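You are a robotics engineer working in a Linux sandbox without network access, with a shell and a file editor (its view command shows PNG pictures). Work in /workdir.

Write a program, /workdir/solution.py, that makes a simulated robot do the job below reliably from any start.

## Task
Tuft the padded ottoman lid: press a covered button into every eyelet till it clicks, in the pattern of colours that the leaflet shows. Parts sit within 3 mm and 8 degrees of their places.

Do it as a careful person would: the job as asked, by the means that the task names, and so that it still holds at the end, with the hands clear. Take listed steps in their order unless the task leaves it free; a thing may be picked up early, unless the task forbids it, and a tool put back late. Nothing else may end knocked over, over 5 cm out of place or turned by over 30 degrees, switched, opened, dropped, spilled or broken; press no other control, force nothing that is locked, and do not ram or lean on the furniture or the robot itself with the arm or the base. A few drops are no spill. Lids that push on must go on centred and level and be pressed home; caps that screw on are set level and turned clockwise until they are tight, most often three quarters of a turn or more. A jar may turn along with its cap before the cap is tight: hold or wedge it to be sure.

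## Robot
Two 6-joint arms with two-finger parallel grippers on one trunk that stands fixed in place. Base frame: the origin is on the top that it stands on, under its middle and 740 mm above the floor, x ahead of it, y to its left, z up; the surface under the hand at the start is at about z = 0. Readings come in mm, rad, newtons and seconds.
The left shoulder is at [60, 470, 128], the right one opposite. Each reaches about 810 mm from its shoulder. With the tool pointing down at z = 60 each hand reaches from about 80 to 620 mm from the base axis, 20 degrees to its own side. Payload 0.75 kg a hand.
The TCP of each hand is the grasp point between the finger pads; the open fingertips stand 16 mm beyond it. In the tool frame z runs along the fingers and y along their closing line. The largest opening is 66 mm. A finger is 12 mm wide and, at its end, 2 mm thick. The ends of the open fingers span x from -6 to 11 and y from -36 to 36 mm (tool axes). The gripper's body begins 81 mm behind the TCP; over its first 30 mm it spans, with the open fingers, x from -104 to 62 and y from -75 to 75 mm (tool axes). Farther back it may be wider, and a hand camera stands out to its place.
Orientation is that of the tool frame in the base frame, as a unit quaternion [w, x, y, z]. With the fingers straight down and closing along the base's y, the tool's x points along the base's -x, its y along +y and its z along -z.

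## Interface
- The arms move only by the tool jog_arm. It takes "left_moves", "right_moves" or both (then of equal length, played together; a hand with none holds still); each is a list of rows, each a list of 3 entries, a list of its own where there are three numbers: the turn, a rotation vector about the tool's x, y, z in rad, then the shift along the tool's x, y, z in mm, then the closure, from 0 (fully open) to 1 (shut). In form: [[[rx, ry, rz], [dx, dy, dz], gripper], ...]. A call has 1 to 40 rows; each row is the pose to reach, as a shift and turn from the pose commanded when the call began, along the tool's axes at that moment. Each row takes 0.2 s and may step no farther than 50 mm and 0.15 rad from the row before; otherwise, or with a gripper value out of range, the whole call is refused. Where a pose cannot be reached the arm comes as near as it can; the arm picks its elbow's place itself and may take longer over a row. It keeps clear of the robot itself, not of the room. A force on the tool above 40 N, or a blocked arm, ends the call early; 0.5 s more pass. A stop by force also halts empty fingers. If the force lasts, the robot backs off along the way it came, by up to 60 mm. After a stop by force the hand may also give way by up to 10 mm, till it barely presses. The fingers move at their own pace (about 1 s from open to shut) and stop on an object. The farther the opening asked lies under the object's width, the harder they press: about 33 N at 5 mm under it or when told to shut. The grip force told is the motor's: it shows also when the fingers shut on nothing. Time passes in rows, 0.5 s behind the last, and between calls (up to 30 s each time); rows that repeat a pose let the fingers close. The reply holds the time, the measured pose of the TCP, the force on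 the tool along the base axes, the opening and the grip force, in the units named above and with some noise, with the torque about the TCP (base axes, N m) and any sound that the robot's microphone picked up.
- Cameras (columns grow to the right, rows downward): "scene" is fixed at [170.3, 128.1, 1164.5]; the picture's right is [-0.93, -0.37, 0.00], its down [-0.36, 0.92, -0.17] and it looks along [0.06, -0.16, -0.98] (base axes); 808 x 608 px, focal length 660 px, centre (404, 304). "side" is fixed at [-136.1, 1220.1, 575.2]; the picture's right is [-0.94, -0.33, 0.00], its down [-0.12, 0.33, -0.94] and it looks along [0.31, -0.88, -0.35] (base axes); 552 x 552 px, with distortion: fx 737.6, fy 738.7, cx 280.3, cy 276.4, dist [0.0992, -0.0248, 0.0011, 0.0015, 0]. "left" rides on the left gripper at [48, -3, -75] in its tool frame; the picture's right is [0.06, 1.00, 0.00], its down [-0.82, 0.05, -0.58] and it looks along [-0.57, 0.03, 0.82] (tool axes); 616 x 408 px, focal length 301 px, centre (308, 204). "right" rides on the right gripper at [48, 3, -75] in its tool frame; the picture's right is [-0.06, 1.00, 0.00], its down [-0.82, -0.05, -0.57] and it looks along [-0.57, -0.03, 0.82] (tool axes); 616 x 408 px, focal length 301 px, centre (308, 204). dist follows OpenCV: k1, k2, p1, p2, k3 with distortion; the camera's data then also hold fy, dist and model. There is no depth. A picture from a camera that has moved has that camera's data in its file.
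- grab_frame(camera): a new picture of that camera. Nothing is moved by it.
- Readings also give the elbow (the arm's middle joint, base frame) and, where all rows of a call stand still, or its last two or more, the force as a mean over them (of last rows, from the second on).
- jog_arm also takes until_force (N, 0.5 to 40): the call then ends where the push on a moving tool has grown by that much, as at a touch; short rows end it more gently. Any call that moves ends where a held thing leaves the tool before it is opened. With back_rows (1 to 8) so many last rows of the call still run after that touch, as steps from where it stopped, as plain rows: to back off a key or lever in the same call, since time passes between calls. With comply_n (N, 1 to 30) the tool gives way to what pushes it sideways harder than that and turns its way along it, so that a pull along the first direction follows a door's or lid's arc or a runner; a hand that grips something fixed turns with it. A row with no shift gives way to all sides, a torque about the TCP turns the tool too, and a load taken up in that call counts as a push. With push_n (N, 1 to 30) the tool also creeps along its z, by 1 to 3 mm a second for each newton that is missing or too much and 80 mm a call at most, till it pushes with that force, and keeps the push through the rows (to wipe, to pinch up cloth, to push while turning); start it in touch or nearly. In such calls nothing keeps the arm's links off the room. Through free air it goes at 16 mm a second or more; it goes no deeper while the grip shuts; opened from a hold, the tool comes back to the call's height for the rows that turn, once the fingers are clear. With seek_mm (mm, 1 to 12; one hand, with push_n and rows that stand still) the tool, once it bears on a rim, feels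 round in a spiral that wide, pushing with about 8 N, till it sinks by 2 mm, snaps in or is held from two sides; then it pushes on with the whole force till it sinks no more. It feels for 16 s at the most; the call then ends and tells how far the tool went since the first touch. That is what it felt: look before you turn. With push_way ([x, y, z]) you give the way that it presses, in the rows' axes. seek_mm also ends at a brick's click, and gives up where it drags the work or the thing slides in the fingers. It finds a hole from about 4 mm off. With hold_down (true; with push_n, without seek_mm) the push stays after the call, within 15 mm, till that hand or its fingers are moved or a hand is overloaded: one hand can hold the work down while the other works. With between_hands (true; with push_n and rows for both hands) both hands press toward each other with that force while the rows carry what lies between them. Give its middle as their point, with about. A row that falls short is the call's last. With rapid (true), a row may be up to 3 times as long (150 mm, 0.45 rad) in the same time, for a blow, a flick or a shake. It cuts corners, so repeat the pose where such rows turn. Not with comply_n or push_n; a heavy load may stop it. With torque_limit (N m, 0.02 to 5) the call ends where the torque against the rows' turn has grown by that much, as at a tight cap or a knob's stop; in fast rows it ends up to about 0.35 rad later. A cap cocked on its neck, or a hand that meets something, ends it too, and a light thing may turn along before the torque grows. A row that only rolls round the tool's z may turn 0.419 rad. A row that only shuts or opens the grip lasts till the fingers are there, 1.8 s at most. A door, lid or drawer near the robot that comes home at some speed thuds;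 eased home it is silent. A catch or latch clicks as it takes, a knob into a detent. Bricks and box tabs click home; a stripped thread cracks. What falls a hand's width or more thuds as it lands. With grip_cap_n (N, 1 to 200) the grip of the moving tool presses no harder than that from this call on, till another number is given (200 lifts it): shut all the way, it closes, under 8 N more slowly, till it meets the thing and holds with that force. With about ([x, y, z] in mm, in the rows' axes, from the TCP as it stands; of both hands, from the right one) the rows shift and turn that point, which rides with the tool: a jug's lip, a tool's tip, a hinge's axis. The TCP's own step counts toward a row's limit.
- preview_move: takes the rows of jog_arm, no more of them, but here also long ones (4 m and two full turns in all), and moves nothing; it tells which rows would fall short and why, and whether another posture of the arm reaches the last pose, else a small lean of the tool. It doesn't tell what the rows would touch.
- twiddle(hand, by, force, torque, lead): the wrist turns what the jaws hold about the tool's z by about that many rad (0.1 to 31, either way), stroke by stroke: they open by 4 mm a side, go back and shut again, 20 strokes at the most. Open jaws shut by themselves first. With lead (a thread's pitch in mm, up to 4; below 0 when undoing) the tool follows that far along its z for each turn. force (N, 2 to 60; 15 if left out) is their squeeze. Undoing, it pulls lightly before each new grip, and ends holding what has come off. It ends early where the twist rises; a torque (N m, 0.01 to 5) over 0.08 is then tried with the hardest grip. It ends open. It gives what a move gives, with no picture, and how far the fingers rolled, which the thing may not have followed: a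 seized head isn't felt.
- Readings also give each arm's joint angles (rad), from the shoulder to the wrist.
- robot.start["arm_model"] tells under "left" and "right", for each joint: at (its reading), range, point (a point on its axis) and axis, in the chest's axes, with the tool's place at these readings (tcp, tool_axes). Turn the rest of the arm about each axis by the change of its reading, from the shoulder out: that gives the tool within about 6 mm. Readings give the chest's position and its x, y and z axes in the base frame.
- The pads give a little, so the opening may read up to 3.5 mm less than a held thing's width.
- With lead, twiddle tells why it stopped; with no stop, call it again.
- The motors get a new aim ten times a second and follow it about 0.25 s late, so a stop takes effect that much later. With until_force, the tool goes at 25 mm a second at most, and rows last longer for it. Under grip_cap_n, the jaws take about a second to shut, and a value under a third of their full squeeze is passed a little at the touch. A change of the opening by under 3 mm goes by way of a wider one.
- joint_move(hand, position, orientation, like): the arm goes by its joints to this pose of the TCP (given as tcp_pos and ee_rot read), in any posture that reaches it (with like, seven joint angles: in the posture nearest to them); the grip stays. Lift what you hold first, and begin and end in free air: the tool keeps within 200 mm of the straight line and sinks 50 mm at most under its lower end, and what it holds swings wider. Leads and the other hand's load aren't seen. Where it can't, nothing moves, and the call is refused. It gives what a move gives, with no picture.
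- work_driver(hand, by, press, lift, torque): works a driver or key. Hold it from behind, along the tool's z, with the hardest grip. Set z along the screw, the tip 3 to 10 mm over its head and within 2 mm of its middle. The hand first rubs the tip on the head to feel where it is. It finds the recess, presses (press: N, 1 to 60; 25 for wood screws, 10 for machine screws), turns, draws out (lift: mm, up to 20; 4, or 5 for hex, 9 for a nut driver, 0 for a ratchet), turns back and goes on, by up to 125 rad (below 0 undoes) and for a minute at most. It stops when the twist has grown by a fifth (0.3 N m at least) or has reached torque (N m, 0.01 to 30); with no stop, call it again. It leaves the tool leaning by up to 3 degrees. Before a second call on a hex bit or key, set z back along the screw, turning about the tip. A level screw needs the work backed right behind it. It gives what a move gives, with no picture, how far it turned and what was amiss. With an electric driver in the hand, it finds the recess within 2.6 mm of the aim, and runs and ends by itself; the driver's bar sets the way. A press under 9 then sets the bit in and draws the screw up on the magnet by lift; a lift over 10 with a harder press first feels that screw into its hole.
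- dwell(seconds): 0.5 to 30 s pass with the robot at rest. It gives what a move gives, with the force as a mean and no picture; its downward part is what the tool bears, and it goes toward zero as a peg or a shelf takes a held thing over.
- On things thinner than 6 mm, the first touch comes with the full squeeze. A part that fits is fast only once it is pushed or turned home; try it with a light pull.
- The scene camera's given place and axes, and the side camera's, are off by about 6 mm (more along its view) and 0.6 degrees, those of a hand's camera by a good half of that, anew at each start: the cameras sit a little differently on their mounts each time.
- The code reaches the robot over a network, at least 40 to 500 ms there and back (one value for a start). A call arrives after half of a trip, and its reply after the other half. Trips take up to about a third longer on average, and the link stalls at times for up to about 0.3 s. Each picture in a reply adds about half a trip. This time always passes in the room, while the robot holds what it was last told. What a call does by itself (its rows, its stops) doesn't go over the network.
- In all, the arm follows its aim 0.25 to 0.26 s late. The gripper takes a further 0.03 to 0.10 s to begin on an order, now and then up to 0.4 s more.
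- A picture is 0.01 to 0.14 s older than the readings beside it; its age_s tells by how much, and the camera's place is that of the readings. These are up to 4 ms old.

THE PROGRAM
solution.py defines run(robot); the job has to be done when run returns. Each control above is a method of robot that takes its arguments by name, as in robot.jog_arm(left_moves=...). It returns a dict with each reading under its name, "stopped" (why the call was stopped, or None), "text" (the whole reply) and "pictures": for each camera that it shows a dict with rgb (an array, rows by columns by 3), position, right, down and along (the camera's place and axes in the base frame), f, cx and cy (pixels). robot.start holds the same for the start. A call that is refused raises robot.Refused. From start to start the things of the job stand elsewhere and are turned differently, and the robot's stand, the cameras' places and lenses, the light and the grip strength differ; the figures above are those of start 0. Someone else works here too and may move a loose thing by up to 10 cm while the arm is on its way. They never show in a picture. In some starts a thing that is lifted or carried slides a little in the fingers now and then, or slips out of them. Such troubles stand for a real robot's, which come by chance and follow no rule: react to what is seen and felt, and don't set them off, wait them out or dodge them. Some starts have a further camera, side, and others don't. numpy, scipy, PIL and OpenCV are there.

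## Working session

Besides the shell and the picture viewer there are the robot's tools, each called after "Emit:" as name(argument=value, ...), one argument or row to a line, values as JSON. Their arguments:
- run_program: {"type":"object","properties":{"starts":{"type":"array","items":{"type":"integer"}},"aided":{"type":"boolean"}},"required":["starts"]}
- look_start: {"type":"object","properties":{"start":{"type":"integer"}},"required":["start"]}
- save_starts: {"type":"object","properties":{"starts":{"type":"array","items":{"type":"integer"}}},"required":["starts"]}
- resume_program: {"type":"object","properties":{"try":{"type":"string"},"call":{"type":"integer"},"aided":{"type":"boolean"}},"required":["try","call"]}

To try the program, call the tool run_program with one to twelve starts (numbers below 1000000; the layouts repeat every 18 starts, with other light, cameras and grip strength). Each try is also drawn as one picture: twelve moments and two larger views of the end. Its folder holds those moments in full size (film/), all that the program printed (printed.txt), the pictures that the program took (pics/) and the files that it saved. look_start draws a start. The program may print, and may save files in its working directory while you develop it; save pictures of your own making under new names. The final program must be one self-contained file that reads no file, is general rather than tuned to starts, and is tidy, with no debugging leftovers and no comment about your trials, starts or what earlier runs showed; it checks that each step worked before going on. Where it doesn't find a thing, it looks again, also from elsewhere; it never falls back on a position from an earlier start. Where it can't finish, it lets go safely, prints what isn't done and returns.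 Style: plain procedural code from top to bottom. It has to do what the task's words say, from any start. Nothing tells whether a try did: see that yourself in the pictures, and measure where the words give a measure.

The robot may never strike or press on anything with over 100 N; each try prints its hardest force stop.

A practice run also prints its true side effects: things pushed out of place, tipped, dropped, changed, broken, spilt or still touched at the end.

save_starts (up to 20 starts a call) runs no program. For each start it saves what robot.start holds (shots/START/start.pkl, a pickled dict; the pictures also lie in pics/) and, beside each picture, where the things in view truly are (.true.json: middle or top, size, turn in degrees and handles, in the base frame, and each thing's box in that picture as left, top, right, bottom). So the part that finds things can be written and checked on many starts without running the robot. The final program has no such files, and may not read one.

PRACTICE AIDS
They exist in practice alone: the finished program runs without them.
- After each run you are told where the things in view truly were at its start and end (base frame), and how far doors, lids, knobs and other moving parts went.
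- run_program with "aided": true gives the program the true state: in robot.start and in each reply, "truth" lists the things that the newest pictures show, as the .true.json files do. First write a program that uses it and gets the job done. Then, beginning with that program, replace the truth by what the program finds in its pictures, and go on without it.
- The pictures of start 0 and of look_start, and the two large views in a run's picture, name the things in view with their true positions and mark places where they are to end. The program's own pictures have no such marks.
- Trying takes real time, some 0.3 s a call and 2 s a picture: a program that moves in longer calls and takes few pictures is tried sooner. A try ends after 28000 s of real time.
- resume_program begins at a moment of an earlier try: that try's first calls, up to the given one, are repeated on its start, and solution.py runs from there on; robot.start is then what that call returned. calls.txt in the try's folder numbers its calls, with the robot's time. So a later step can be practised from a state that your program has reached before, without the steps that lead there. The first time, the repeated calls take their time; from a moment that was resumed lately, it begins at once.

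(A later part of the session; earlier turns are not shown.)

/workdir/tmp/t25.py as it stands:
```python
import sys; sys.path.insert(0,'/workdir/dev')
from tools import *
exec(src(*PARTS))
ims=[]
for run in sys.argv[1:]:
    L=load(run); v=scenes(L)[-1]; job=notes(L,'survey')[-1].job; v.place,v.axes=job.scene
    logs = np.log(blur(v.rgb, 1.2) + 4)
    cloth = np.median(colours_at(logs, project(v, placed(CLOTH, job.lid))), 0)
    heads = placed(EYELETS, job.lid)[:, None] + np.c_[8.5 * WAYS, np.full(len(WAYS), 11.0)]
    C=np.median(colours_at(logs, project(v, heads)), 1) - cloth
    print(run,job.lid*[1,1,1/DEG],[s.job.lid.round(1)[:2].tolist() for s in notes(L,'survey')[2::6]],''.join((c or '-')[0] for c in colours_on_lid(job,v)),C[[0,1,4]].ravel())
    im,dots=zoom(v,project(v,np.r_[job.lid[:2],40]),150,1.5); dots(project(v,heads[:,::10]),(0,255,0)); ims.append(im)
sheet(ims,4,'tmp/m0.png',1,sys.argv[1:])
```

Emit:
run_program(
  starts=[3,4,5,6,7,8,9,11,14,15,16,17],
  aided=true,
)

```text
start 3: the program ran to its end; ended at 842 s after 401 calls; force stops 0; side effects: none; picture: runs/017_start3/film.png
truly, at the start (base frame, mm): padded ottoman lid middle [386.0, 23.0, 25.0], turned -90.0 degrees; covered button middle [171.0, 6.0, 15.0], turned 92.0 degrees; covered button middle [225.0, -173.0, 15.0], turned 86.0 degrees; covered button middle [239.0, 13.0, 15.0], turned 0.0 degrees; covered button middle [609.0, 276.0, 15.0], turned -38.0 degrees; covered button middle [110.0, -334.0, 15.0], turned 15.0 degrees; covered button middle [529.0, 319.0, 15.0], turned 16.0 degrees; covered button middle [214.0, 190.0, 15.0], turned -52.0 degrees; covered button middle [261.0, -234.0, 21.0], turned -140.0 degrees; covered button middle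 [124.0, -279.0, 10.0], turned 66.0 degrees; covered button middle [524.0, 278.0, 10.0], turned -143.0 degrees; covered button middle [308.0, -411.0, 15.0], turned 95.0 degrees; covered button middle [467.0, -330.0, 15.0], turned -96.0 degrees; covered button middle [136.0, 293.0, 15.0], turned 131.0 degrees; button block middle [320.0, -283.0, 11.0], turned -86.0 degrees; button block middle [335.0, 309.0, 11.0], turned -88.0 degrees
truly, at the end (base frame, mm): padded ottoman lid middle [386.0, 23.0, 25.0], turned -90.0 degrees; covered button middle [386.0, 23.0, 39.0], turned 76.0 degrees; covered button middle [385.0, -57.0, 39.0], turned 120.0 degrees; covered button middle [387.0, 183.0, 39.0], turned 25.0 degrees; covered button middle [386.0, 103.0, 39.0], turned -59.0 degrees; covered button middle [384.0, -137.0, 39.0], turned -104.0 degrees; covered button middle [447.0, 143.0, 39.0], turned -3.0 degrees; covered button middle [327.0, 144.0, 39.0], turned -54.0 degrees; covered button middle [446.0, 63.0, 39.0], turned -3.0 degrees; covered button middle [445.0, -17.0, 39.0], turned 94.0 degrees; covered button middle [326.0, 64.0, 39.0], turned -69.0 degrees; covered button middle [325.0, -16.0, 39.0], turned 163.0 degrees; covered button middle [445.0, -97.0, 39.0], turned -107.0 degrees; covered button middle [325.0, -96.0, 39.0], turned -128.0 degrees; painted drawer middle [290.0, 700.0, 85.0], turned -90.0 degrees; corner block middle [160.0, -700.0, 18.0], turned 180.0 degrees
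Done: every button has clicked into its eyelet.
t 842 real 1276 turns 14 fails [' 386  816 measure_hold False [1.9 0.4 9.']

start 4: the program ran to its end; ended at 868 s after 396 calls; force stops 0; side effects: none; picture: runs/017_start4/film.png
truly, at the start (base frame, mm): padded ottoman lid middle [359.0, -6.0, 25.0], turned -92.0 degrees; covered button middle [209.0, 417.0, 15.0], turned 140.0 degrees; covered button middle [123.0, -142.0, 15.0], turned 4.0 degrees; covered button middle [359.0, 395.0, 15.0], turned 123.0 degrees; covered button middle [465.0, 400.0, 15.0], turned -123.0 degrees; covered button middle [347.0, -431.0, 15.0], turned 124.0 degrees; covered button middle [272.0, 402.0, 15.0], turned 27.0 degrees; covered button middle [117.0, 270.0, 15.0], turned -145.0 degrees; covered button middle [191.0, -170.0, 15.0], turned 135.0 degrees; covered button middle [136.0, -218.0, 15.0], turned -126.0 degrees; covered button middle [125.0, 85.0, 15.0], turned 22.0 degrees; covered button middle [292.0, -445.0, 15.0], turned -49.0 degrees; covered button middle [185.0, 27.0, 15.0], turned -170.0 degrees; covered button middle [530.0, 259.0, 15.0], turned 98.0 degrees; leaflet middle [605.0, -45.0, 133.0], turned -90.0 degrees; button block middle [345.0, 305.0, 11.0], turned -90.0 degrees
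truly, at the end (base frame, mm): padded ottoman lid middle [359.0, -5.0, 25.0], turned -92.0 degrees; covered button middle [364.0, 155.0, 39.0], turned -167.0 degrees; covered button middle [357.0, -85.0, 39.0], turned 33.0 degrees; covered button middle [359.0, -5.0, 39.0], turned 108.0 degrees; covered button middle [423.0, 113.0, 39.0], turned -153.0 degrees; covered button middle [354.0, -165.0, 39.0], turned -150.0 degrees; covered button middle [303.0, 117.0, 39.0], turned 3.0 degrees; covered button middle [362.0, 75.0, 39.0], turned -146.0 degrees; covered button middle [420.0, 33.0, 39.0], turned 149.0 degrees; covered button middle [298.0, -43.0, 39.0], turned -126.0 degrees; covered button middle [301.0, 37.0, 39.0], turned 7.0 degrees; covered button middle [418.0, -47.0, 39.0], turned -21.0 degrees; covered button middle [296.0, -123.0, 39.0], turned 168.0 degrees; covered button middle [416.0, -127.0, 39.0], turned 41.0 degrees; painted drawer middle [290.0, 700.0, 85.0], turned -90.0 degrees; corner block middle [160.0, -700.0, 18.0], turned -180.0 degrees
Done: every button has clicked into its eyelet.
t 868 real 1289 turns 14 fails [' 276  606 press False']

start 5: the program ran to its end; ended at 1008 s after 417 calls; force stops 0; side effects: none; picture: runs/017_start5/film.png
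truly, at the start (base frame, mm): padded ottoman lid middle [345.0, 0.0, 25.0], turned -90.0 degrees; covered button middle [191.0, 368.0, 15.0], turned -106.0 degrees; covered button middle [393.0, -416.0, 15.0], turned 11.0 degrees; covered button middle [373.0, 398.0, 15.0], turned 159.0 degrees; covered button middle [561.0, 277.0, 15.0], turned -39.0 degrees; covered button middle [283.0, -405.0, 15.0], turned 145.0 degrees; covered button middle [399.0, 242.0, 15.0], turned -85.0 degrees; covered button middle [510.0, 301.0, 15.0], turned 21.0 degrees; covered button middle [100.0, -173.0, 15.0], turned 82.0 degrees; covered button middle [182.0, -277.0, 15.0], turned 30.0 degrees; covered button middle [166.0, 250.0, 15.0], turned -174.0 degrees; covered button middle [202.0, -407.0, 15.0], turned 122.0 degrees; covered button middle [111.0, -80.0, 15.0], turned 67.0 degrees; covered button middle [303.0, 420.0, 15.0], turned 28.0 degrees; button block middle [345.0, 305.0, 11.0], turned -90.0 degrees; button block middle [345.0, -305.0, 11.0], turned -90.0 degrees
truly, at the end (base frame, mm): padded ottoman lid middle [345.0, 0.0, 25.0], turned -90.0 degrees; covered button middle [345.0, 0.0, 39.0], turned -104.0 degrees; covered button middle [405.0, -120.0, 39.0], turned 65.0 degrees; covered button middle [345.0, 160.0, 39.0], turned 146.0 degrees; covered button middle [345.0, -80.0, 39.0], turned -83.0 degrees; covered button middle [345.0, -160.0, 39.0], turned 149.0 degrees; covered button middle [405.0, 120.0, 39.0], turned -78.0 degrees; covered button middle [345.0, 80.0, 39.0], turned -23.0 degrees; covered button middle [405.0, 40.0, 39.0], turned 126.0 degrees; covered button middle [285.0, -40.0, 39.0], turned 13.0 degrees; covered button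 middle [285.0, 40.0, 39.0], turned 171.0 degrees; covered button middle [405.0, -40.0, 39.0], turned 31.0 degrees; covered button middle [285.0, -120.0, 39.0], turned 113.0 degrees; covered button middle [285.0, 120.0, 39.0], turned -33.0 degrees; painted drawer middle [290.0, 700.0, 85.0], turned -90.0 degrees; corner block middle [160.0, -700.0, 18.0], turned -180.0 degrees
Done: every button has clicked into its eyelet.
t 1008 real 1409 turns 15 fails ['  98  294 find_mouth None', ' 302  753 find_mouth None']

start 6: the program ran to its end; ended at 898 s after 400 calls; force stops 0; side effects: none; picture: runs/017_start6/film.png
truly, at the start (base frame, mm): padded ottoman lid middle [372.0, -4.0, 25.0], turned -87.0 degrees; covered button middle [157.0, 316.0, 15.0], turned -8.0 degrees; covered button middle [136.0, -199.0, 15.0], turned -102.0 degrees; covered button middle [192.0, 206.0, 15.0], turned 18.0 degrees; covered button middle [355.0, 374.0, 13.0], turned -180.0 degrees; covered button middle [183.0, 2.0, 15.0], turned -151.0 degrees; covered button middle [484.0, 259.0, 15.0], turned 94.0 degrees; covered button middle [568.0, 294.0, 15.0], turned -164.0 degrees; covered button middle [483.0, -345.0, 15.0], turned 100.0 degrees; covered button middle [161.0, -309.0, 15.0], turned -12.0 degrees; covered button middle [192.0, 103.0, 15.0], turned -84.0 degrees; covered button middle [496.0, -262.0, 15.0], turned -100.0 degrees; covered button middle [295.0, -475.0, 15.0], turned -127.0 degrees; covered button middle [193.0, 390.0, 15.0], turned 52.0 degrees; button block middle [328.0, 297.0, 11.0], turned -88.0 degrees; button block middle [345.0, -305.0, 11.0], turned -90.0 degrees
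truly, at the end (base frame, mm): padded ottoman lid middle [372.0, -4.0, 25.0], turned -87.0 degrees; covered button middle [372.0, -4.0, 39.0], turned 48.0 degrees; covered button middle [318.0, -126.0, 39.0], turned -102.0 degrees; covered button middle [364.0, 156.0, 39.0], turned 12.0 degrees; covered button middle [376.0, -83.0, 39.0], turned 54.0 degrees; covered button middle [380.0, -163.0, 39.0], turned 162.0 degrees; covered button middle [426.0, 119.0, 39.0], turned 86.0 degrees; covered button middle [368.0, 76.0, 39.0], turned 166.0 degrees; covered button middle [434.0, -41.0, 39.0], turned 137.0 degrees; covered button middle [314.0, -46.0, 39.0], turned -54.0 degrees; covered button middle [310.0, 33.0, 39.0], turned -96.0 degrees; covered button middle [430.0, 39.0, 39.0], turned -71.0 degrees; covered button middle [438.0, -120.0, 39.0], turned -109.0 degrees; covered button middle [306.0, 113.0, 39.0], turned -63.0 degrees; painted drawer middle [290.0, 700.0, 85.0], turned -90.0 degrees; corner block middle [160.0, -700.0, 18.0], turned -180.0 degrees
Done: every button has clicked into its eyelet.
t 898 real 1323 turns 14 fails []

start 7: the program ran to its end; ended at 905 s after 395 calls; force stops 0; side effects: none; picture: runs/017_start7/film.png
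truly, at the start (base frame, mm): padded ottoman lid middle [347.0, -2.0, 25.0], turned -90.0 degrees; covered button middle [447.0, 239.0, 15.0], turned -93.0 degrees; covered button middle [298.0, -252.0, 21.0], turned 11.0 degrees; covered button middle [432.0, 430.0, 15.0], turned -158.0 degrees; covered button middle [598.0, 283.0, 15.0], turned 54.0 degrees; covered button middle [211.0, -413.0, 15.0], turned -85.0 degrees; covered button middle [152.0, 358.0, 15.0], turned 35.0 degrees; covered button middle [126.0, 236.0, 15.0], turned -62.0 degrees; covered button middle [534.0, -290.0, 13.0], turned -98.0 degrees; covered button middle [186.0, -343.0, 15.0], turned -104.0 degrees; covered button middle [474.0, 379.0, 15.0], turned 101.0 degrees; covered button middle [479.0, -389.0, 15.0], turned -20.0 degrees; covered button middle [149.0, -59.0, 15.0], turned 143.0 degrees; covered button middle [208.0, 353.0, 15.0], turned 146.0 degrees; button block middle [345.0, 305.0, 11.0], turned -90.0 degrees; leaflet middle [611.0, 5.0, 133.0], turned -96.0 degrees
truly, at the end (base frame, mm): padded ottoman lid middle [347.0, -2.0, 25.0], turned -90.0 degrees; covered button middle [347.0, -2.0, 39.0], turned -117.0 degrees; covered button middle [287.0, -122.0, 39.0], turned 55.0 degrees; covered button middle [347.0, 158.0, 39.0], turned 173.0 degrees; covered button middle [407.0, 118.0, 39.0], turned 27.0 degrees; covered button middle [347.0, -162.0, 39.0], turned -128.0 degrees; covered button middle [347.0, 78.0, 39.0], turned -73.0 degrees; covered button middle [347.0, -82.0, 39.0], turned -74.0 degrees; covered button middle [287.0, 38.0, 39.0], turned 163.0 degrees; covered button middle [287.0, -42.0, 39.0], turned -28.0 degrees; covered button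 middle [407.0, 38.0, 39.0], turned 36.0 degrees; covered button middle [407.0, -42.0, 39.0], turned 7.0 degrees; covered button middle [407.0, -122.0, 39.0], turned 95.0 degrees; covered button middle [287.0, 118.0, 39.0], turned -166.0 degrees; painted drawer middle [290.0, 700.0, 85.0], turned -90.0 degrees; corner block middle [160.0, -700.0, 18.0], turned 180.0 degrees
Not done: no button is pressed home for white at eyelet 10.
t 904 real 1304 turns 14 fails []

start 8: the program ran to its end; ended at 927 s after 405 calls; force stops 0; side effects: none; picture: runs/017_start8/film.png
truly, at the start (base frame, mm): padded ottoman lid middle [349.0, 12.0, 25.0], turned -91.0 degrees; covered button middle [299.0, 427.0, 15.0], turned 171.0 degrees; covered button middle [200.0, -397.0, 15.0], turned 128.0 degrees; covered button middle [243.0, 413.0, 15.0], turned -172.0 degrees; covered button middle [116.0, 259.0, 15.0], turned -175.0 degrees; covered button middle [364.0, -403.0, 15.0], turned 132.0 degrees; covered button middle [496.0, 378.0, 15.0], turned -80.0 degrees; covered button middle [512.0, 296.0, 15.0], turned 93.0 degrees; covered button middle [146.0, -299.0, 15.0], turned -70.0 degrees; covered button middle [485.0, -236.0, 15.0], turned -81.0 degrees; covered button middle [419.0, 421.0, 15.0], turned 143.0 degrees; covered button middle [271.0, -426.0, 13.0], turned 2.0 degrees; covered button middle [530.0, -356.0, 15.0], turned -86.0 degrees; covered button middle [144.0, 198.0, 15.0], turned -10.0 degrees; button block middle [345.0, 305.0, 11.0], turned -90.0 degrees; button block middle [345.0, -305.0, 11.0], turned -90.0 degrees
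truly, at the end (base frame, mm): padded ottoman lid middle [349.0, 12.0, 25.0], turned -91.0 degrees; covered button middle [352.0, 172.0, 39.0], turned 121.0 degrees; covered button middle [287.0, -107.0, 39.0], turned -133.0 degrees; covered button middle [349.0, 12.0, 39.0], turned 101.0 degrees; covered button middle [348.0, -68.0, 39.0], turned -122.0 degrees; covered button middle [346.0, -148.0, 39.0], turned 178.0 degrees; covered button middle [351.0, 92.0, 39.0], turned -127.0 degrees; covered button middle [412.0, 131.0, 39.0], turned 72.0 degrees; covered button middle [409.0, -29.0, 39.0], turned -19.0 degrees; covered button middle [289.0, -27.0, 39.0], turned -54.0 degrees; covered button middle [290.0, 53.0, 39.0], turned 98.0 degrees; covered button middle [410.0, 51.0, 39.0], turned -43.0 degrees; covered button middle [407.0, -109.0, 39.0], turned -57.0 degrees; covered button middle [292.0, 133.0, 39.0], turned -29.0 degrees; painted drawer middle [290.0, 700.0, 85.0], turned -90.0 degrees; corner block middle [160.0, -700.0, 18.0], turned -180.0 degrees
Done: every button has clicked into its eyelet.
t 926 real 1348 turns 14 fails []

start 9: the program ran to its end; ended at 907 s after 414 calls; force stops 0; side effects: none; picture: runs/017_start9/film.png
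truly, at the start (base frame, mm): padded ottoman lid middle [278.0, -27.0, 25.0], turned 91.0 degrees; covered button middle [328.0, 222.0, 15.0], turned -112.0 degrees; covered button middle [96.0, -272.0, 15.0], turned 130.0 degrees; covered button middle [481.0, 392.0, 15.0], turned 37.0 degrees; covered button middle [495.0, 325.0, 15.0], turned -43.0 degrees; covered button middle [451.0, -52.0, 15.0], turned -114.0 degrees; covered button middle [187.0, 268.0, 15.0], turned 55.0 degrees; covered button middle [158.0, 377.0, 15.0], turned -24.0 degrees; covered button middle [243.0, -433.0, 15.0], turned -31.0 degrees; covered button middle [467.0, -171.0, 15.0], turned -38.0 degrees; covered button middle [443.0, 182.0, 15.0], turned -138.0 degrees; covered button middle [409.0, -390.0, 15.0], turned 100.0 degrees; covered button middle [317.0, -333.0, 21.0], turned -147.0 degrees; covered button middle [610.0, 164.0, 15.0], turned 117.0 degrees; button block middle [345.0, 305.0, 11.0], turned -90.0 degrees; button block middle [345.0, -305.0, 11.0], turned -90.0 degrees
truly, at the end (base frame, mm): padded ottoman lid middle [278.0, -27.0, 25.0], turned 91.0 degrees; covered button middle [278.0, -27.0, 39.0], turned -113.0 degrees; covered button middle [279.0, -107.0, 39.0], turned 92.0 degrees; covered button middle [276.0, 133.0, 39.0], turned 6.0 degrees; covered button middle [336.0, 94.0, 39.0], turned -80.0 degrees; covered button middle [280.0, -187.0, 39.0], turned -131.0 degrees; covered button middle [217.0, 92.0, 39.0], turned 66.0 degrees; covered button middle [277.0, 53.0, 39.0], turned 99.0 degrees; covered button middle [219.0, -68.0, 39.0], turned 83.0 degrees; covered button middle [338.0, 14.0, 39.0], turned -10.0 degrees; covered button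 middle [218.0, 12.0, 39.0], turned -170.0 degrees; covered button middle [339.0, -66.0, 39.0], turned 128.0 degrees; covered button middle [340.0, -146.0, 39.0], turned -135.0 degrees; covered button middle [220.0, -148.0, 39.0], turned 74.0 degrees; painted drawer middle [290.0, 700.0, 85.0], turned -90.0 degrees; corner block middle [160.0, -700.0, 18.0], turned -180.0 degrees
Done: every button has clicked into its eyelet.
t 907 real 1326 turns 15 fails [' 261  567 hover None']

start 11: the program ran to its end; ended at 827 s after 371 calls; force stops 0; side effects: none; picture: runs/017_start11/film.png
truly, at the start (base frame, mm): padded ottoman lid middle [343.0, -77.0, 25.0], turned -91.0 degrees; covered button middle [614.0, 163.0, 15.0], turned 94.0 degrees; covered button middle [495.0, -445.0, 15.0], turned 43.0 degrees; covered button middle [354.0, 329.0, 15.0], turned -5.0 degrees; covered button middle [118.0, -34.0, 15.0], turned -22.0 degrees; covered button middle [350.0, -501.0, 15.0], turned 68.0 degrees; covered button middle [502.0, 232.0, 15.0], turned 96.0 degrees; covered button middle [518.0, 143.0, 15.0], turned -27.0 degrees; covered button middle [84.0, -325.0, 15.0], turned -163.0 degrees; covered button middle [207.0, -331.0, 15.0], turned -91.0 degrees; covered button middle [108.0, 199.0, 15.0], turned -92.0 degrees; covered button middle [217.0, -514.0, 15.0], turned -59.0 degrees; covered button middle [282.0, -504.0, 15.0], turned -120.0 degrees; covered button middle [217.0, 309.0, 15.0], turned 141.0 degrees; button block middle [345.0, -405.0, 11.0], turned -90.0 degrees; button block middle [345.0, 205.0, 11.0], turned -90.0 degrees
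truly, at the end (base frame, mm): padded ottoman lid middle [343.0, -77.0, 25.0], turned -91.0 degrees; covered button middle [343.0, -77.0, 39.0], turned 62.0 degrees; covered button middle [400.0, -199.0, 39.0], turned 86.0 degrees; covered button middle [347.0, 83.0, 39.0], turned -61.0 degrees; covered button middle [341.0, -157.0, 39.0], turned -60.0 degrees; covered button middle [339.0, -237.0, 39.0], turned 149.0 degrees; covered button middle [345.0, 3.0, 39.0], turned 66.0 degrees; covered button middle [406.0, 41.0, 39.0], turned -48.0 degrees; covered button middle [282.0, -116.0, 39.0], turned -112.0 degrees; covered button middle [402.0, -119.0, 39.0], turned -72.0 degrees; covered button middle [284.0, -36.0, 39.0], turned -59.0 degrees; covered button middle [404.0, -39.0, 39.0], turned 116.0 degrees; covered button middle [280.0, -196.0, 39.0], turned -36.0 degrees; covered button middle [286.0, 44.0, 39.0], turned 134.0 degrees; painted drawer middle [297.0, 596.0, 85.0], turned -86.0 degrees; corner block middle [160.0, -800.0, 18.0], turned 180.0 degrees
Done: every button has clicked into its eyelet.
t 827 real 1232 turns 13 fails []

start 14: the program ran to its end; ended at 862 s after 416 calls; force stops 0; side effects: none; picture: runs/017_start14/film.png
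truly, at the start (base frame, mm): padded ottoman lid middle [362.0, -63.0, 25.0], turned 88.0 degrees; covered button middle [143.0, 41.0, 15.0], turned -84.0 degrees; covered button middle [497.0, -387.0, 15.0], turned -13.0 degrees; covered button middle [417.0, 397.0, 15.0], turned -103.0 degrees; covered button middle [52.0, 108.0, 15.0], turned 3.0 degrees; covered button middle [187.0, -345.0, 15.0], turned 158.0 degrees; covered button middle [455.0, 333.0, 15.0], turned 117.0 degrees; covered button middle [114.0, 287.0, 15.0], turned -164.0 degrees; covered button middle [125.0, -316.0, 15.0], turned -124.0 degrees; covered button middle [148.0, -102.0, 15.0], turned -39.0 degrees; covered button middle [225.0, 355.0, 15.0], turned 99.0 degrees; covered button middle [170.0, -250.0, 15.0], turned -125.0 degrees; covered button middle [158.0, -47.0, 15.0], turned 32.0 degrees; covered button middle [176.0, 245.0, 15.0], turned 92.0 degrees; button block middle [345.0, 255.0, 11.0], turned -90.0 degrees; button block middle [345.0, -355.0, 11.0], turned -90.0 degrees
truly, at the end (base frame, mm): padded ottoman lid middle [362.0, -64.0, 25.0], turned 88.0 degrees; covered button middle [362.0, -64.0, 39.0], turned -106.0 degrees; covered button middle [418.0, -186.0, 39.0], turned 13.0 degrees; covered button middle [368.0, 96.0, 39.0], turned -38.0 degrees; covered button middle [359.0, -143.0, 39.0], turned -82.0 degrees; covered button middle [356.0, -223.0, 39.0], turned -159.0 degrees; covered button middle [306.0, 59.0, 39.0], turned 102.0 degrees; covered button middle [426.0, 54.0, 39.0], turned -79.0 degrees; covered button middle [423.0, -26.0, 39.0], turned 133.0 degrees; covered button middle [301.0, -101.0, 39.0], turned -27.0 degrees; covered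 button middle [304.0, -21.0, 39.0], turned 37.0 degrees; covered button middle [421.0, -106.0, 39.0], turned -152.0 degrees; covered button middle [298.0, -181.0, 39.0], turned 0.0 degrees; covered button middle [365.0, 16.0, 39.0], turned 125.0 degrees; painted drawer middle [296.0, 648.0, 85.0], turned -87.0 degrees; corner block middle [160.0, -750.0, 18.0], turned 180.0 degrees
Done: every button has clicked into its eyelet.
t 862 real 1284 turns 16 fails ['  78  182 pick False left [ 1.  0. 12.] ']

start 15: the program ran to its end; ended at 778 s after 368 calls; force stops 0; side effects: none; picture: runs/017_start15/film.png
truly, at the start (base frame, mm): padded ottoman lid middle [353.0, -12.0, 25.0], turned -92.0 degrees; covered button middle [128.0, 189.0, 15.0], turned 153.0 degrees; covered button middle [302.0, -434.0, 15.0], turned 27.0 degrees; covered button middle [594.0, 287.0, 15.0], turned -73.0 degrees; covered button middle [490.0, 294.0, 15.0], turned -142.0 degrees; covered button middle [237.0, -358.0, 21.0], turned 50.0 degrees; covered button middle [497.0, 386.0, 15.0], turned -113.0 degrees; covered button middle [433.0, 408.0, 15.0], turned -106.0 degrees; covered button middle [112.0, -85.0, 15.0], turned -120.0 degrees; covered button middle [508.0, -322.0, 15.0], turned -134.0 degrees; covered button middle [117.0, 310.0, 15.0], turned 23.0 degrees; covered button middle [167.0, -264.0, 15.0], turned -136.0 degrees; covered button middle [405.0, -421.0, 15.0], turned 56.0 degrees; covered button middle [272.0, 393.0, 15.0], turned -150.0 degrees; button block middle [345.0, 305.0, 11.0], turned -90.0 degrees; button block middle [345.0, -305.0, 11.0], turned -90.0 degrees
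truly, at the end (base frame, mm): padded ottoman lid middle [353.0, -12.0, 25.0], turned -92.0 degrees; covered button middle [359.0, 148.0, 39.0], turned -148.0 degrees; covered button middle [409.0, -134.0, 39.0], turned 88.0 degrees; covered button middle [353.0, -12.0, 39.0], turned -120.0 degrees; covered button middle [418.0, 106.0, 39.0], turned -171.0 degrees; covered button middle [347.0, -172.0, 39.0], turned 49.0 degrees; covered button middle [356.0, 68.0, 39.0], turned -168.0 degrees; covered button middle [298.0, 110.0, 39.0], turned -141.0 degrees; covered button middle [415.0, 26.0, 39.0], turned -73.0 degrees; covered button middle [412.0, -54.0, 39.0], turned -93.0 degrees; covered button middle [295.0, 30.0, 39.0], turned 115.0 degrees; covered button middle [292.0, -50.0, 39.0], turned -148.0 degrees; covered button middle [289.0, -130.0, 39.0], turned 93.0 degrees; covered button middle [350.0, -92.0, 39.0], turned -157.0 degrees; painted drawer middle [290.0, 700.0, 85.0], turned -90.0 degrees; corner block middle [160.0, -700.0, 18.0], turned -180.0 degrees
Done: every button has clicked into its eyelet.
t 778 real 1200 turns 13 fails []

start 16: the program ran to its end; ended at 1043 s after 472 calls; force stops 0; side effects: none; picture: runs/017_start16/film.png
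truly, at the start (base frame, mm): padded ottoman lid middle [345.0, 0.0, 25.0], turned -90.0 degrees; covered button middle [532.0, 275.0, 15.0], turned 174.0 degrees; covered button middle [461.0, -389.0, 15.0], turned 175.0 degrees; covered button middle [543.0, 433.0, 15.0], turned -36.0 degrees; covered button middle [147.0, 322.0, 15.0], turned -74.0 degrees; covered button middle [130.0, -182.0, 15.0], turned 28.0 degrees; covered button middle [192.0, 249.0, 15.0], turned -138.0 degrees; covered button middle [395.0, 430.0, 13.0], turned -149.0 degrees; covered button middle [247.0, -396.0, 15.0], turned -10.0 degrees; covered button middle [542.0, -293.0, 15.0], turned 21.0 degrees; covered button middle [491.0, 348.0, 15.0], turned 72.0 degrees; covered button middle [80.0, -295.0, 15.0], turned 154.0 degrees; covered button middle [131.0, -121.0, 15.0], turned 24.0 degrees; covered button middle [306.0, 229.0, 13.0], turned 12.0 degrees; button block middle [345.0, 305.0, 11.0], turned -90.0 degrees; leaflet middle [589.0, -21.0, 133.0], turned -87.0 degrees
truly, at the end (base frame, mm): padded ottoman lid middle [345.0, 0.0, 25.0], turned -90.0 degrees; covered button middle [345.0, 160.0, 39.0], turned 143.0 degrees; covered button middle [405.0, -120.0, 39.0], turned -166.0 degrees; covered button middle [345.0, 0.0, 39.0], turned -108.0 degrees; covered button middle [345.0, 80.0, 39.0], turned -134.0 degrees; covered button middle [345.0, -160.0, 39.0], turned -15.0 degrees; covered button middle [285.0, 120.0, 39.0], turned -118.0 degrees; covered button middle [345.0, -80.0, 39.0], turned 125.0 degrees; covered button middle [405.0, 40.0, 39.0], turned -158.0 degrees; covered button middle [405.0, -40.0, 39.0], turned 52.0 degrees; covered button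 middle [285.0, 40.0, 39.0], turned 15.0 degrees; covered button middle [285.0, -40.0, 39.0], turned 64.0 degrees; covered button middle [285.0, -120.0, 39.0], turned 39.0 degrees; covered button middle [405.0, 120.0, 39.0], turned -41.0 degrees; painted drawer middle [290.0, 700.0, 85.0], turned -90.0 degrees; corner block middle [160.0, -700.0, 18.0], turned -180.0 degrees
Done: every button has clicked into its eyelet.
t 1042 real 1497 turns 18 fails [' 179  386 pick False right [ 1.  0. 12.]']

start 17: the program ran to its end; ended at 776 s after 380 calls; force stops 0; side effects: none; picture: runs/017_start17/film.png
truly, at the start (base frame, mm): padded ottoman lid middle [371.0, 1.0, 25.0], turned -90.0 degrees; covered button middle [201.0, 330.0, 15.0], turned -144.0 degrees; covered button middle [161.0, -283.0, 15.0], turned 130.0 degrees; covered button middle [197.0, 417.0, 15.0], turned -154.0 degrees; covered button middle [314.0, 398.0, 15.0], turned -87.0 degrees; covered button middle [107.0, -166.0, 15.0], turned 163.0 degrees; covered button middle [559.0, 401.0, 15.0], turned -70.0 degrees; covered button middle [133.0, 170.0, 15.0], turned -81.0 degrees; covered button middle [532.0, -265.0, 10.0], turned -61.0 degrees; covered button middle [202.0, -117.0, 15.0], turned -129.0 degrees; covered button middle [484.0, 442.0, 15.0], turned 118.0 degrees; covered button middle [187.0, -330.0, 15.0], turned 178.0 degrees; covered button middle [587.0, -306.0, 15.0], turned 113.0 degrees; covered button middle [538.0, 283.0, 15.0], turned 162.0 degrees; leaflet middle [616.0, -20.0, 133.0], turned -89.0 degrees; button block middle [345.0, -305.0, 11.0], turned -90.0 degrees
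truly, at the end (base frame, mm): padded ottoman lid middle [371.0, 1.0, 25.0], turned -90.0 degrees; covered button middle [371.0, 1.0, 39.0], turned 156.0 degrees; covered button middle [311.0, -118.0, 39.0], turned 146.0 degrees; covered button middle [371.0, 161.0, 39.0], turned -109.0 degrees; covered button middle [311.0, 122.0, 39.0], turned -105.0 degrees; covered button middle [371.0, -159.0, 39.0], turned 137.0 degrees; covered button middle [431.0, 121.0, 39.0], turned -112.0 degrees; covered button middle [371.0, -79.0, 39.0], turned -118.0 degrees; covered button middle [431.0, -39.0, 39.0], turned 161.0 degrees; covered button middle [311.0, -38.0, 39.0], turned -113.0 degrees; covered button middle [431.0, 41.0, 39.0], turned 76.0 degrees; covered button middle [311.0, 42.0, 39.0], turned -94.0 degrees; covered button middle [431.0, -119.0, 39.0], turned 145.0 degrees; covered button middle [371.0, 81.0, 39.0], turned 136.0 degrees; painted drawer middle [290.0, 700.0, 85.0], turned -90.0 degrees; corner block middle [160.0, -700.0, 18.0], turned 180.0 degrees
Done: every button has clicked into its eyelet.
t 776 real 1186 turns 13 fails [' 292  604 measure_hold False [ 1.  0. 12']
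```

```bash
cd /workdir && cp solution.py bak/solution_017.py && cp -r dev bak/dev_d && python3 tmp/tr.py 017_start{3,4,5,6,7,8,9,11,14,15,16,17} | grep -v -E '^[0-9]+ [rbw] \[[^]]*\] I[lr]:t[0-9]+ d-?[0-3] m[0-9]+ P[lr][0-9]+ m[0-9]+ H[0-9]+ d-?[0-3] d[0-9] PRESS$' | grep -v calibrate | cut -c1-130; python3 tmp/t25.py 017_start7 | cut -c1-200
```

```text
== 017_start3
125 b [ 128 -276  22] Ir:t59 d0 m31 Pr30 m31 H10 d5 d3 d8 PRESS
151 b [ 262 -232  22] Ir:t1 d0 m-30 Pr-30X LAY m-31 d2
170 b [ 522 -418  22] Ir:t58 d-2 m30 Pr30 m30 H11 d4 d4 d8 PRESS
246 w [ 226 -172  22] Ir:t2 d0 m38 Pr23 m16 m20 H5 d-1 d8 PRESS
297 w [ 468 -326  22] Ir:t0 d0 m23 Pr23 m52 m43 H9 d5 d5 d7 PRESS
374 w [132 294 22] Il:t1 d0 m20 Pl23 mF m23 H0 d1 d7 PRESS
== 017_start4
100 r [358 396 22] Il:t1 d0 m23 Pl23 m21 H6 d6 d2 d7 PRESS
202 b [ 190 -168  22] Il:t1 d-1 m22 Pr23 m20 H11 d5 d3 d7 PRESS
259 w [470 402 22] Il:t0 d0 m23 Pl23 m23 H12 d1 press!F
280 w [186 28 22] Ir:t5 d0 m16 Pr23 m16 H0 d4 d4 d7 PRESS
307 w [534 262 22] Il:t0 d0 m49 Pl23 m47 H9 d5 d8 d9 PRESS
385 w [422.2 114  57 ] Il:t7 d6 PRESS
== 017_start5
49 r [200 362 22] Il:t168 d0 PlS128X LAY d1
64 r [ 88 118 22] Ir:t99 d0 m68 Pl68X LAY m68 d4
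84 r [144 62 22] Ir:t59 d0 m35 Pl38 m36 mouthF m36 H6 d1 d7 PRESS
138 r [ 278 -406  22] Ir:t0 d-1 m21 Pr23 m21 H4 d4 d2 d5 PRESS
188 b [ 180 -276  22] Ir:t1 d0 m22 Pr23 m21 H1 d4 d3 d7 PRESS
290 w [110 -78 22] Il:t0 d0 m21 Pl23 m21 mouthF m21 H0 d2 d8 PRESS
387 w [562 276 22] Il:t0 d0 m22 Pl23 m22 H5 d9 m26 H5 d1 d10 PRESS
== 017_start6
175 b [ 484 -338  22] Ir:t3 d0 m25 Pr23 m25 H10 d6 d5 d7 PRESS
346 w [354 386 22] Il:t98 d2 m59 Pl60X LAY m57 d4
366 w [142 64 22] Ir:t59 d0 m30 Pl30 m30 H5 d8 m38 H5 d0 d8 PRESS
== 017_start7
125 b [ 518 -284  22] Ir:t98 d-1 m72 Pr68X LAY m68 d5
144 b [ 116 -156  22] Il:t59 d0 m29 Pr30 m28 H2 d5 d4 d8 PRESS
== 017_start8
119 b [ 272 -416  22] Ir:t98 d1 m58 Pr60X LAY m58 d3
137 b [130 -96 22] Il:t60 d0 m29 Pr30 m28 H11 d5 d4 d7 PRESS
343 w [146 198 22] Il:t1 d-1 m30 Pr30 m30 H3 d7 m35 H3 d1 d8 PRESS
379 w [118 258 22] Il:t0 d0 m23 Pl23 m22 H5 d4 d4 d7 PRESS
== 017_start9
201 b [ 238 -434  22] Ir:t0 d-1 m23 Pr23 m21 H1 d4 d3 d6 PRESS
250 w [160 372 22] Il:t0 d0 m-15 Pl-15 m-58 HNone LAY m-66 d8
347 w [414 390 22] Il:t96 d-1 m73 Pl68X LAY m64 d3
== 017_start11
== 017_start14
72 r [416 400 22] Il:t1 Pl23!F(45.9)
104 r [378 474 22] Il:t180 d0 PlS142X LAY d-1
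121 r [162 126 22] Il:t99 d-1 m55 Pl60X LAY m56 d3
390 w [114 288 22] Il:t0 d-1 m24 Pl23 m23 H12 d6 d5 d8 PRESS
== 017_start15
== 017_start16
123 b [ 82 -294  22] Ir:t0 d-1 m20 Pr23 m21 H1 d5 d4 d8 PRESS
175 b [ 250 -394  22] Ir:t0 Pr23!F(45.8)
208 b [ 202 -366  22] Ir:t180 d-1 PrS135X LAY d2
224 b [ 542 -418  22] Ir:t98 d-2 m57 Pr60X LAY m57 d5
376 w [390 422 22] Il:t98 d0 m56 Pl60X LAY m57 d2
395 w [140 156 22] Ir:t59 d0 m30 Pl30 m30 H5 d5 d3 d7 PRESS
424 w [304 224 22] Il:t93 d0 m116 Pl113X LAY m116 d2
== 017_start17
74 r [ 108 -168  22] Ir:t0 d-1 m23 Pr23 m22 H4 d6 d10 m38 m37 H4 d6 d5 d8 PRESS
282 w [560 402 22] Il:t0 d0 mF Pl23 m23 H12 d0 d7 PRESS
017_start7 [343.32   0.14  -0.32] [[343.3, 0.1], [343.3, 0.1], [343.3, 0.1]] wbbwrwrwr-bbw [ 0.29  0.33  0.41 -0.56 -0.33  0.14 -0.21 -0.86 -0.77]
```

View /workdir/tmp/m0.png

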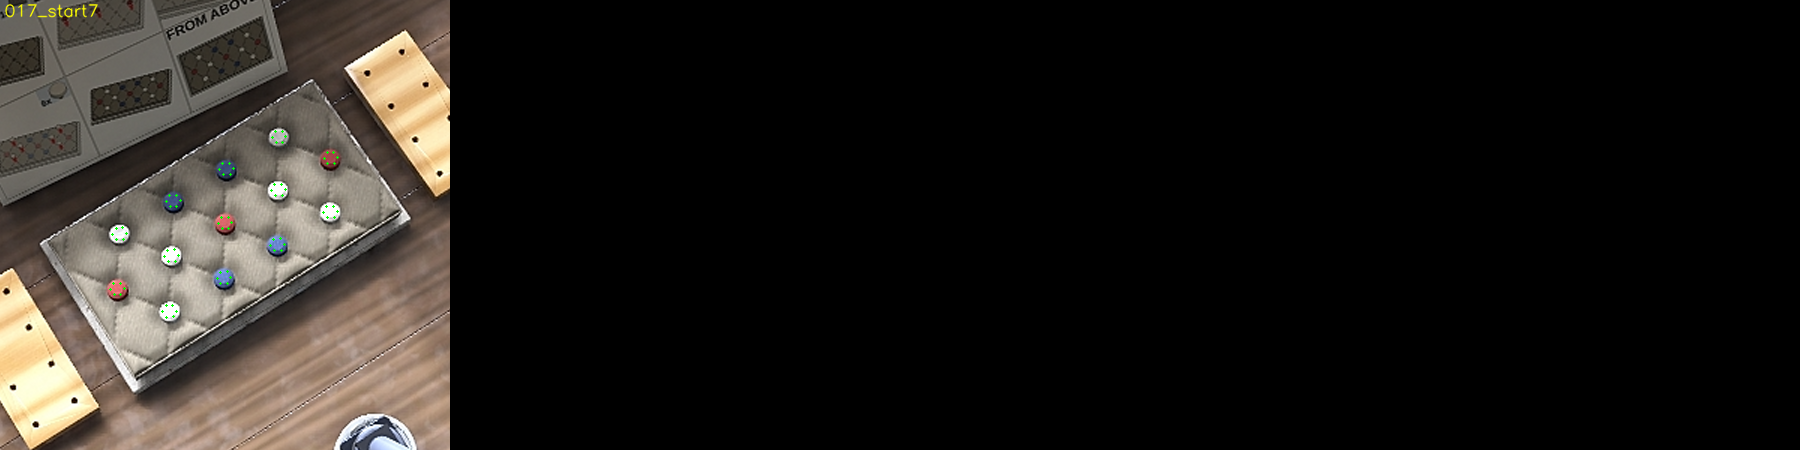

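```bash
cd /workdir; ls; wc -l dev/*.py; cat build.sh
```

```text
bak
build.sh
dev
pics
resume.py
runs
shots
solution.py
start0
tmp
    11 dev/c0.py
    38 dev/c1.py
    47 dev/calib.py
    29 dev/e1.py
   138 dev/explib.py
    83 dev/harness.py
   547 dev/p1_base.py
   276 dev/p2_scene.py
   127 dev/p3_calib.py
    51 dev/p4_leaflet.py
   184 dev/p5_button.py
   143 dev/p6_plan.py
   346 dev/p7_job.py
    57 dev/pnp.py
    37 dev/tools.py
    22 dev/view.py
  2136 total
#!/bin/bash
cd /workdir
if [ "$1" = final ]; then cat dev/p[1-7]_*.py | grep -v '^ *debug(' > solution.py; else cat dev/p[1-7]_*.py dev/harness.py > solution.py; fi
python3 -m pyflakes solution.py 2>/dev/null; python3 -c "import ast;ast.parse(open('solution.py').read())"; wc -l solution.py
```

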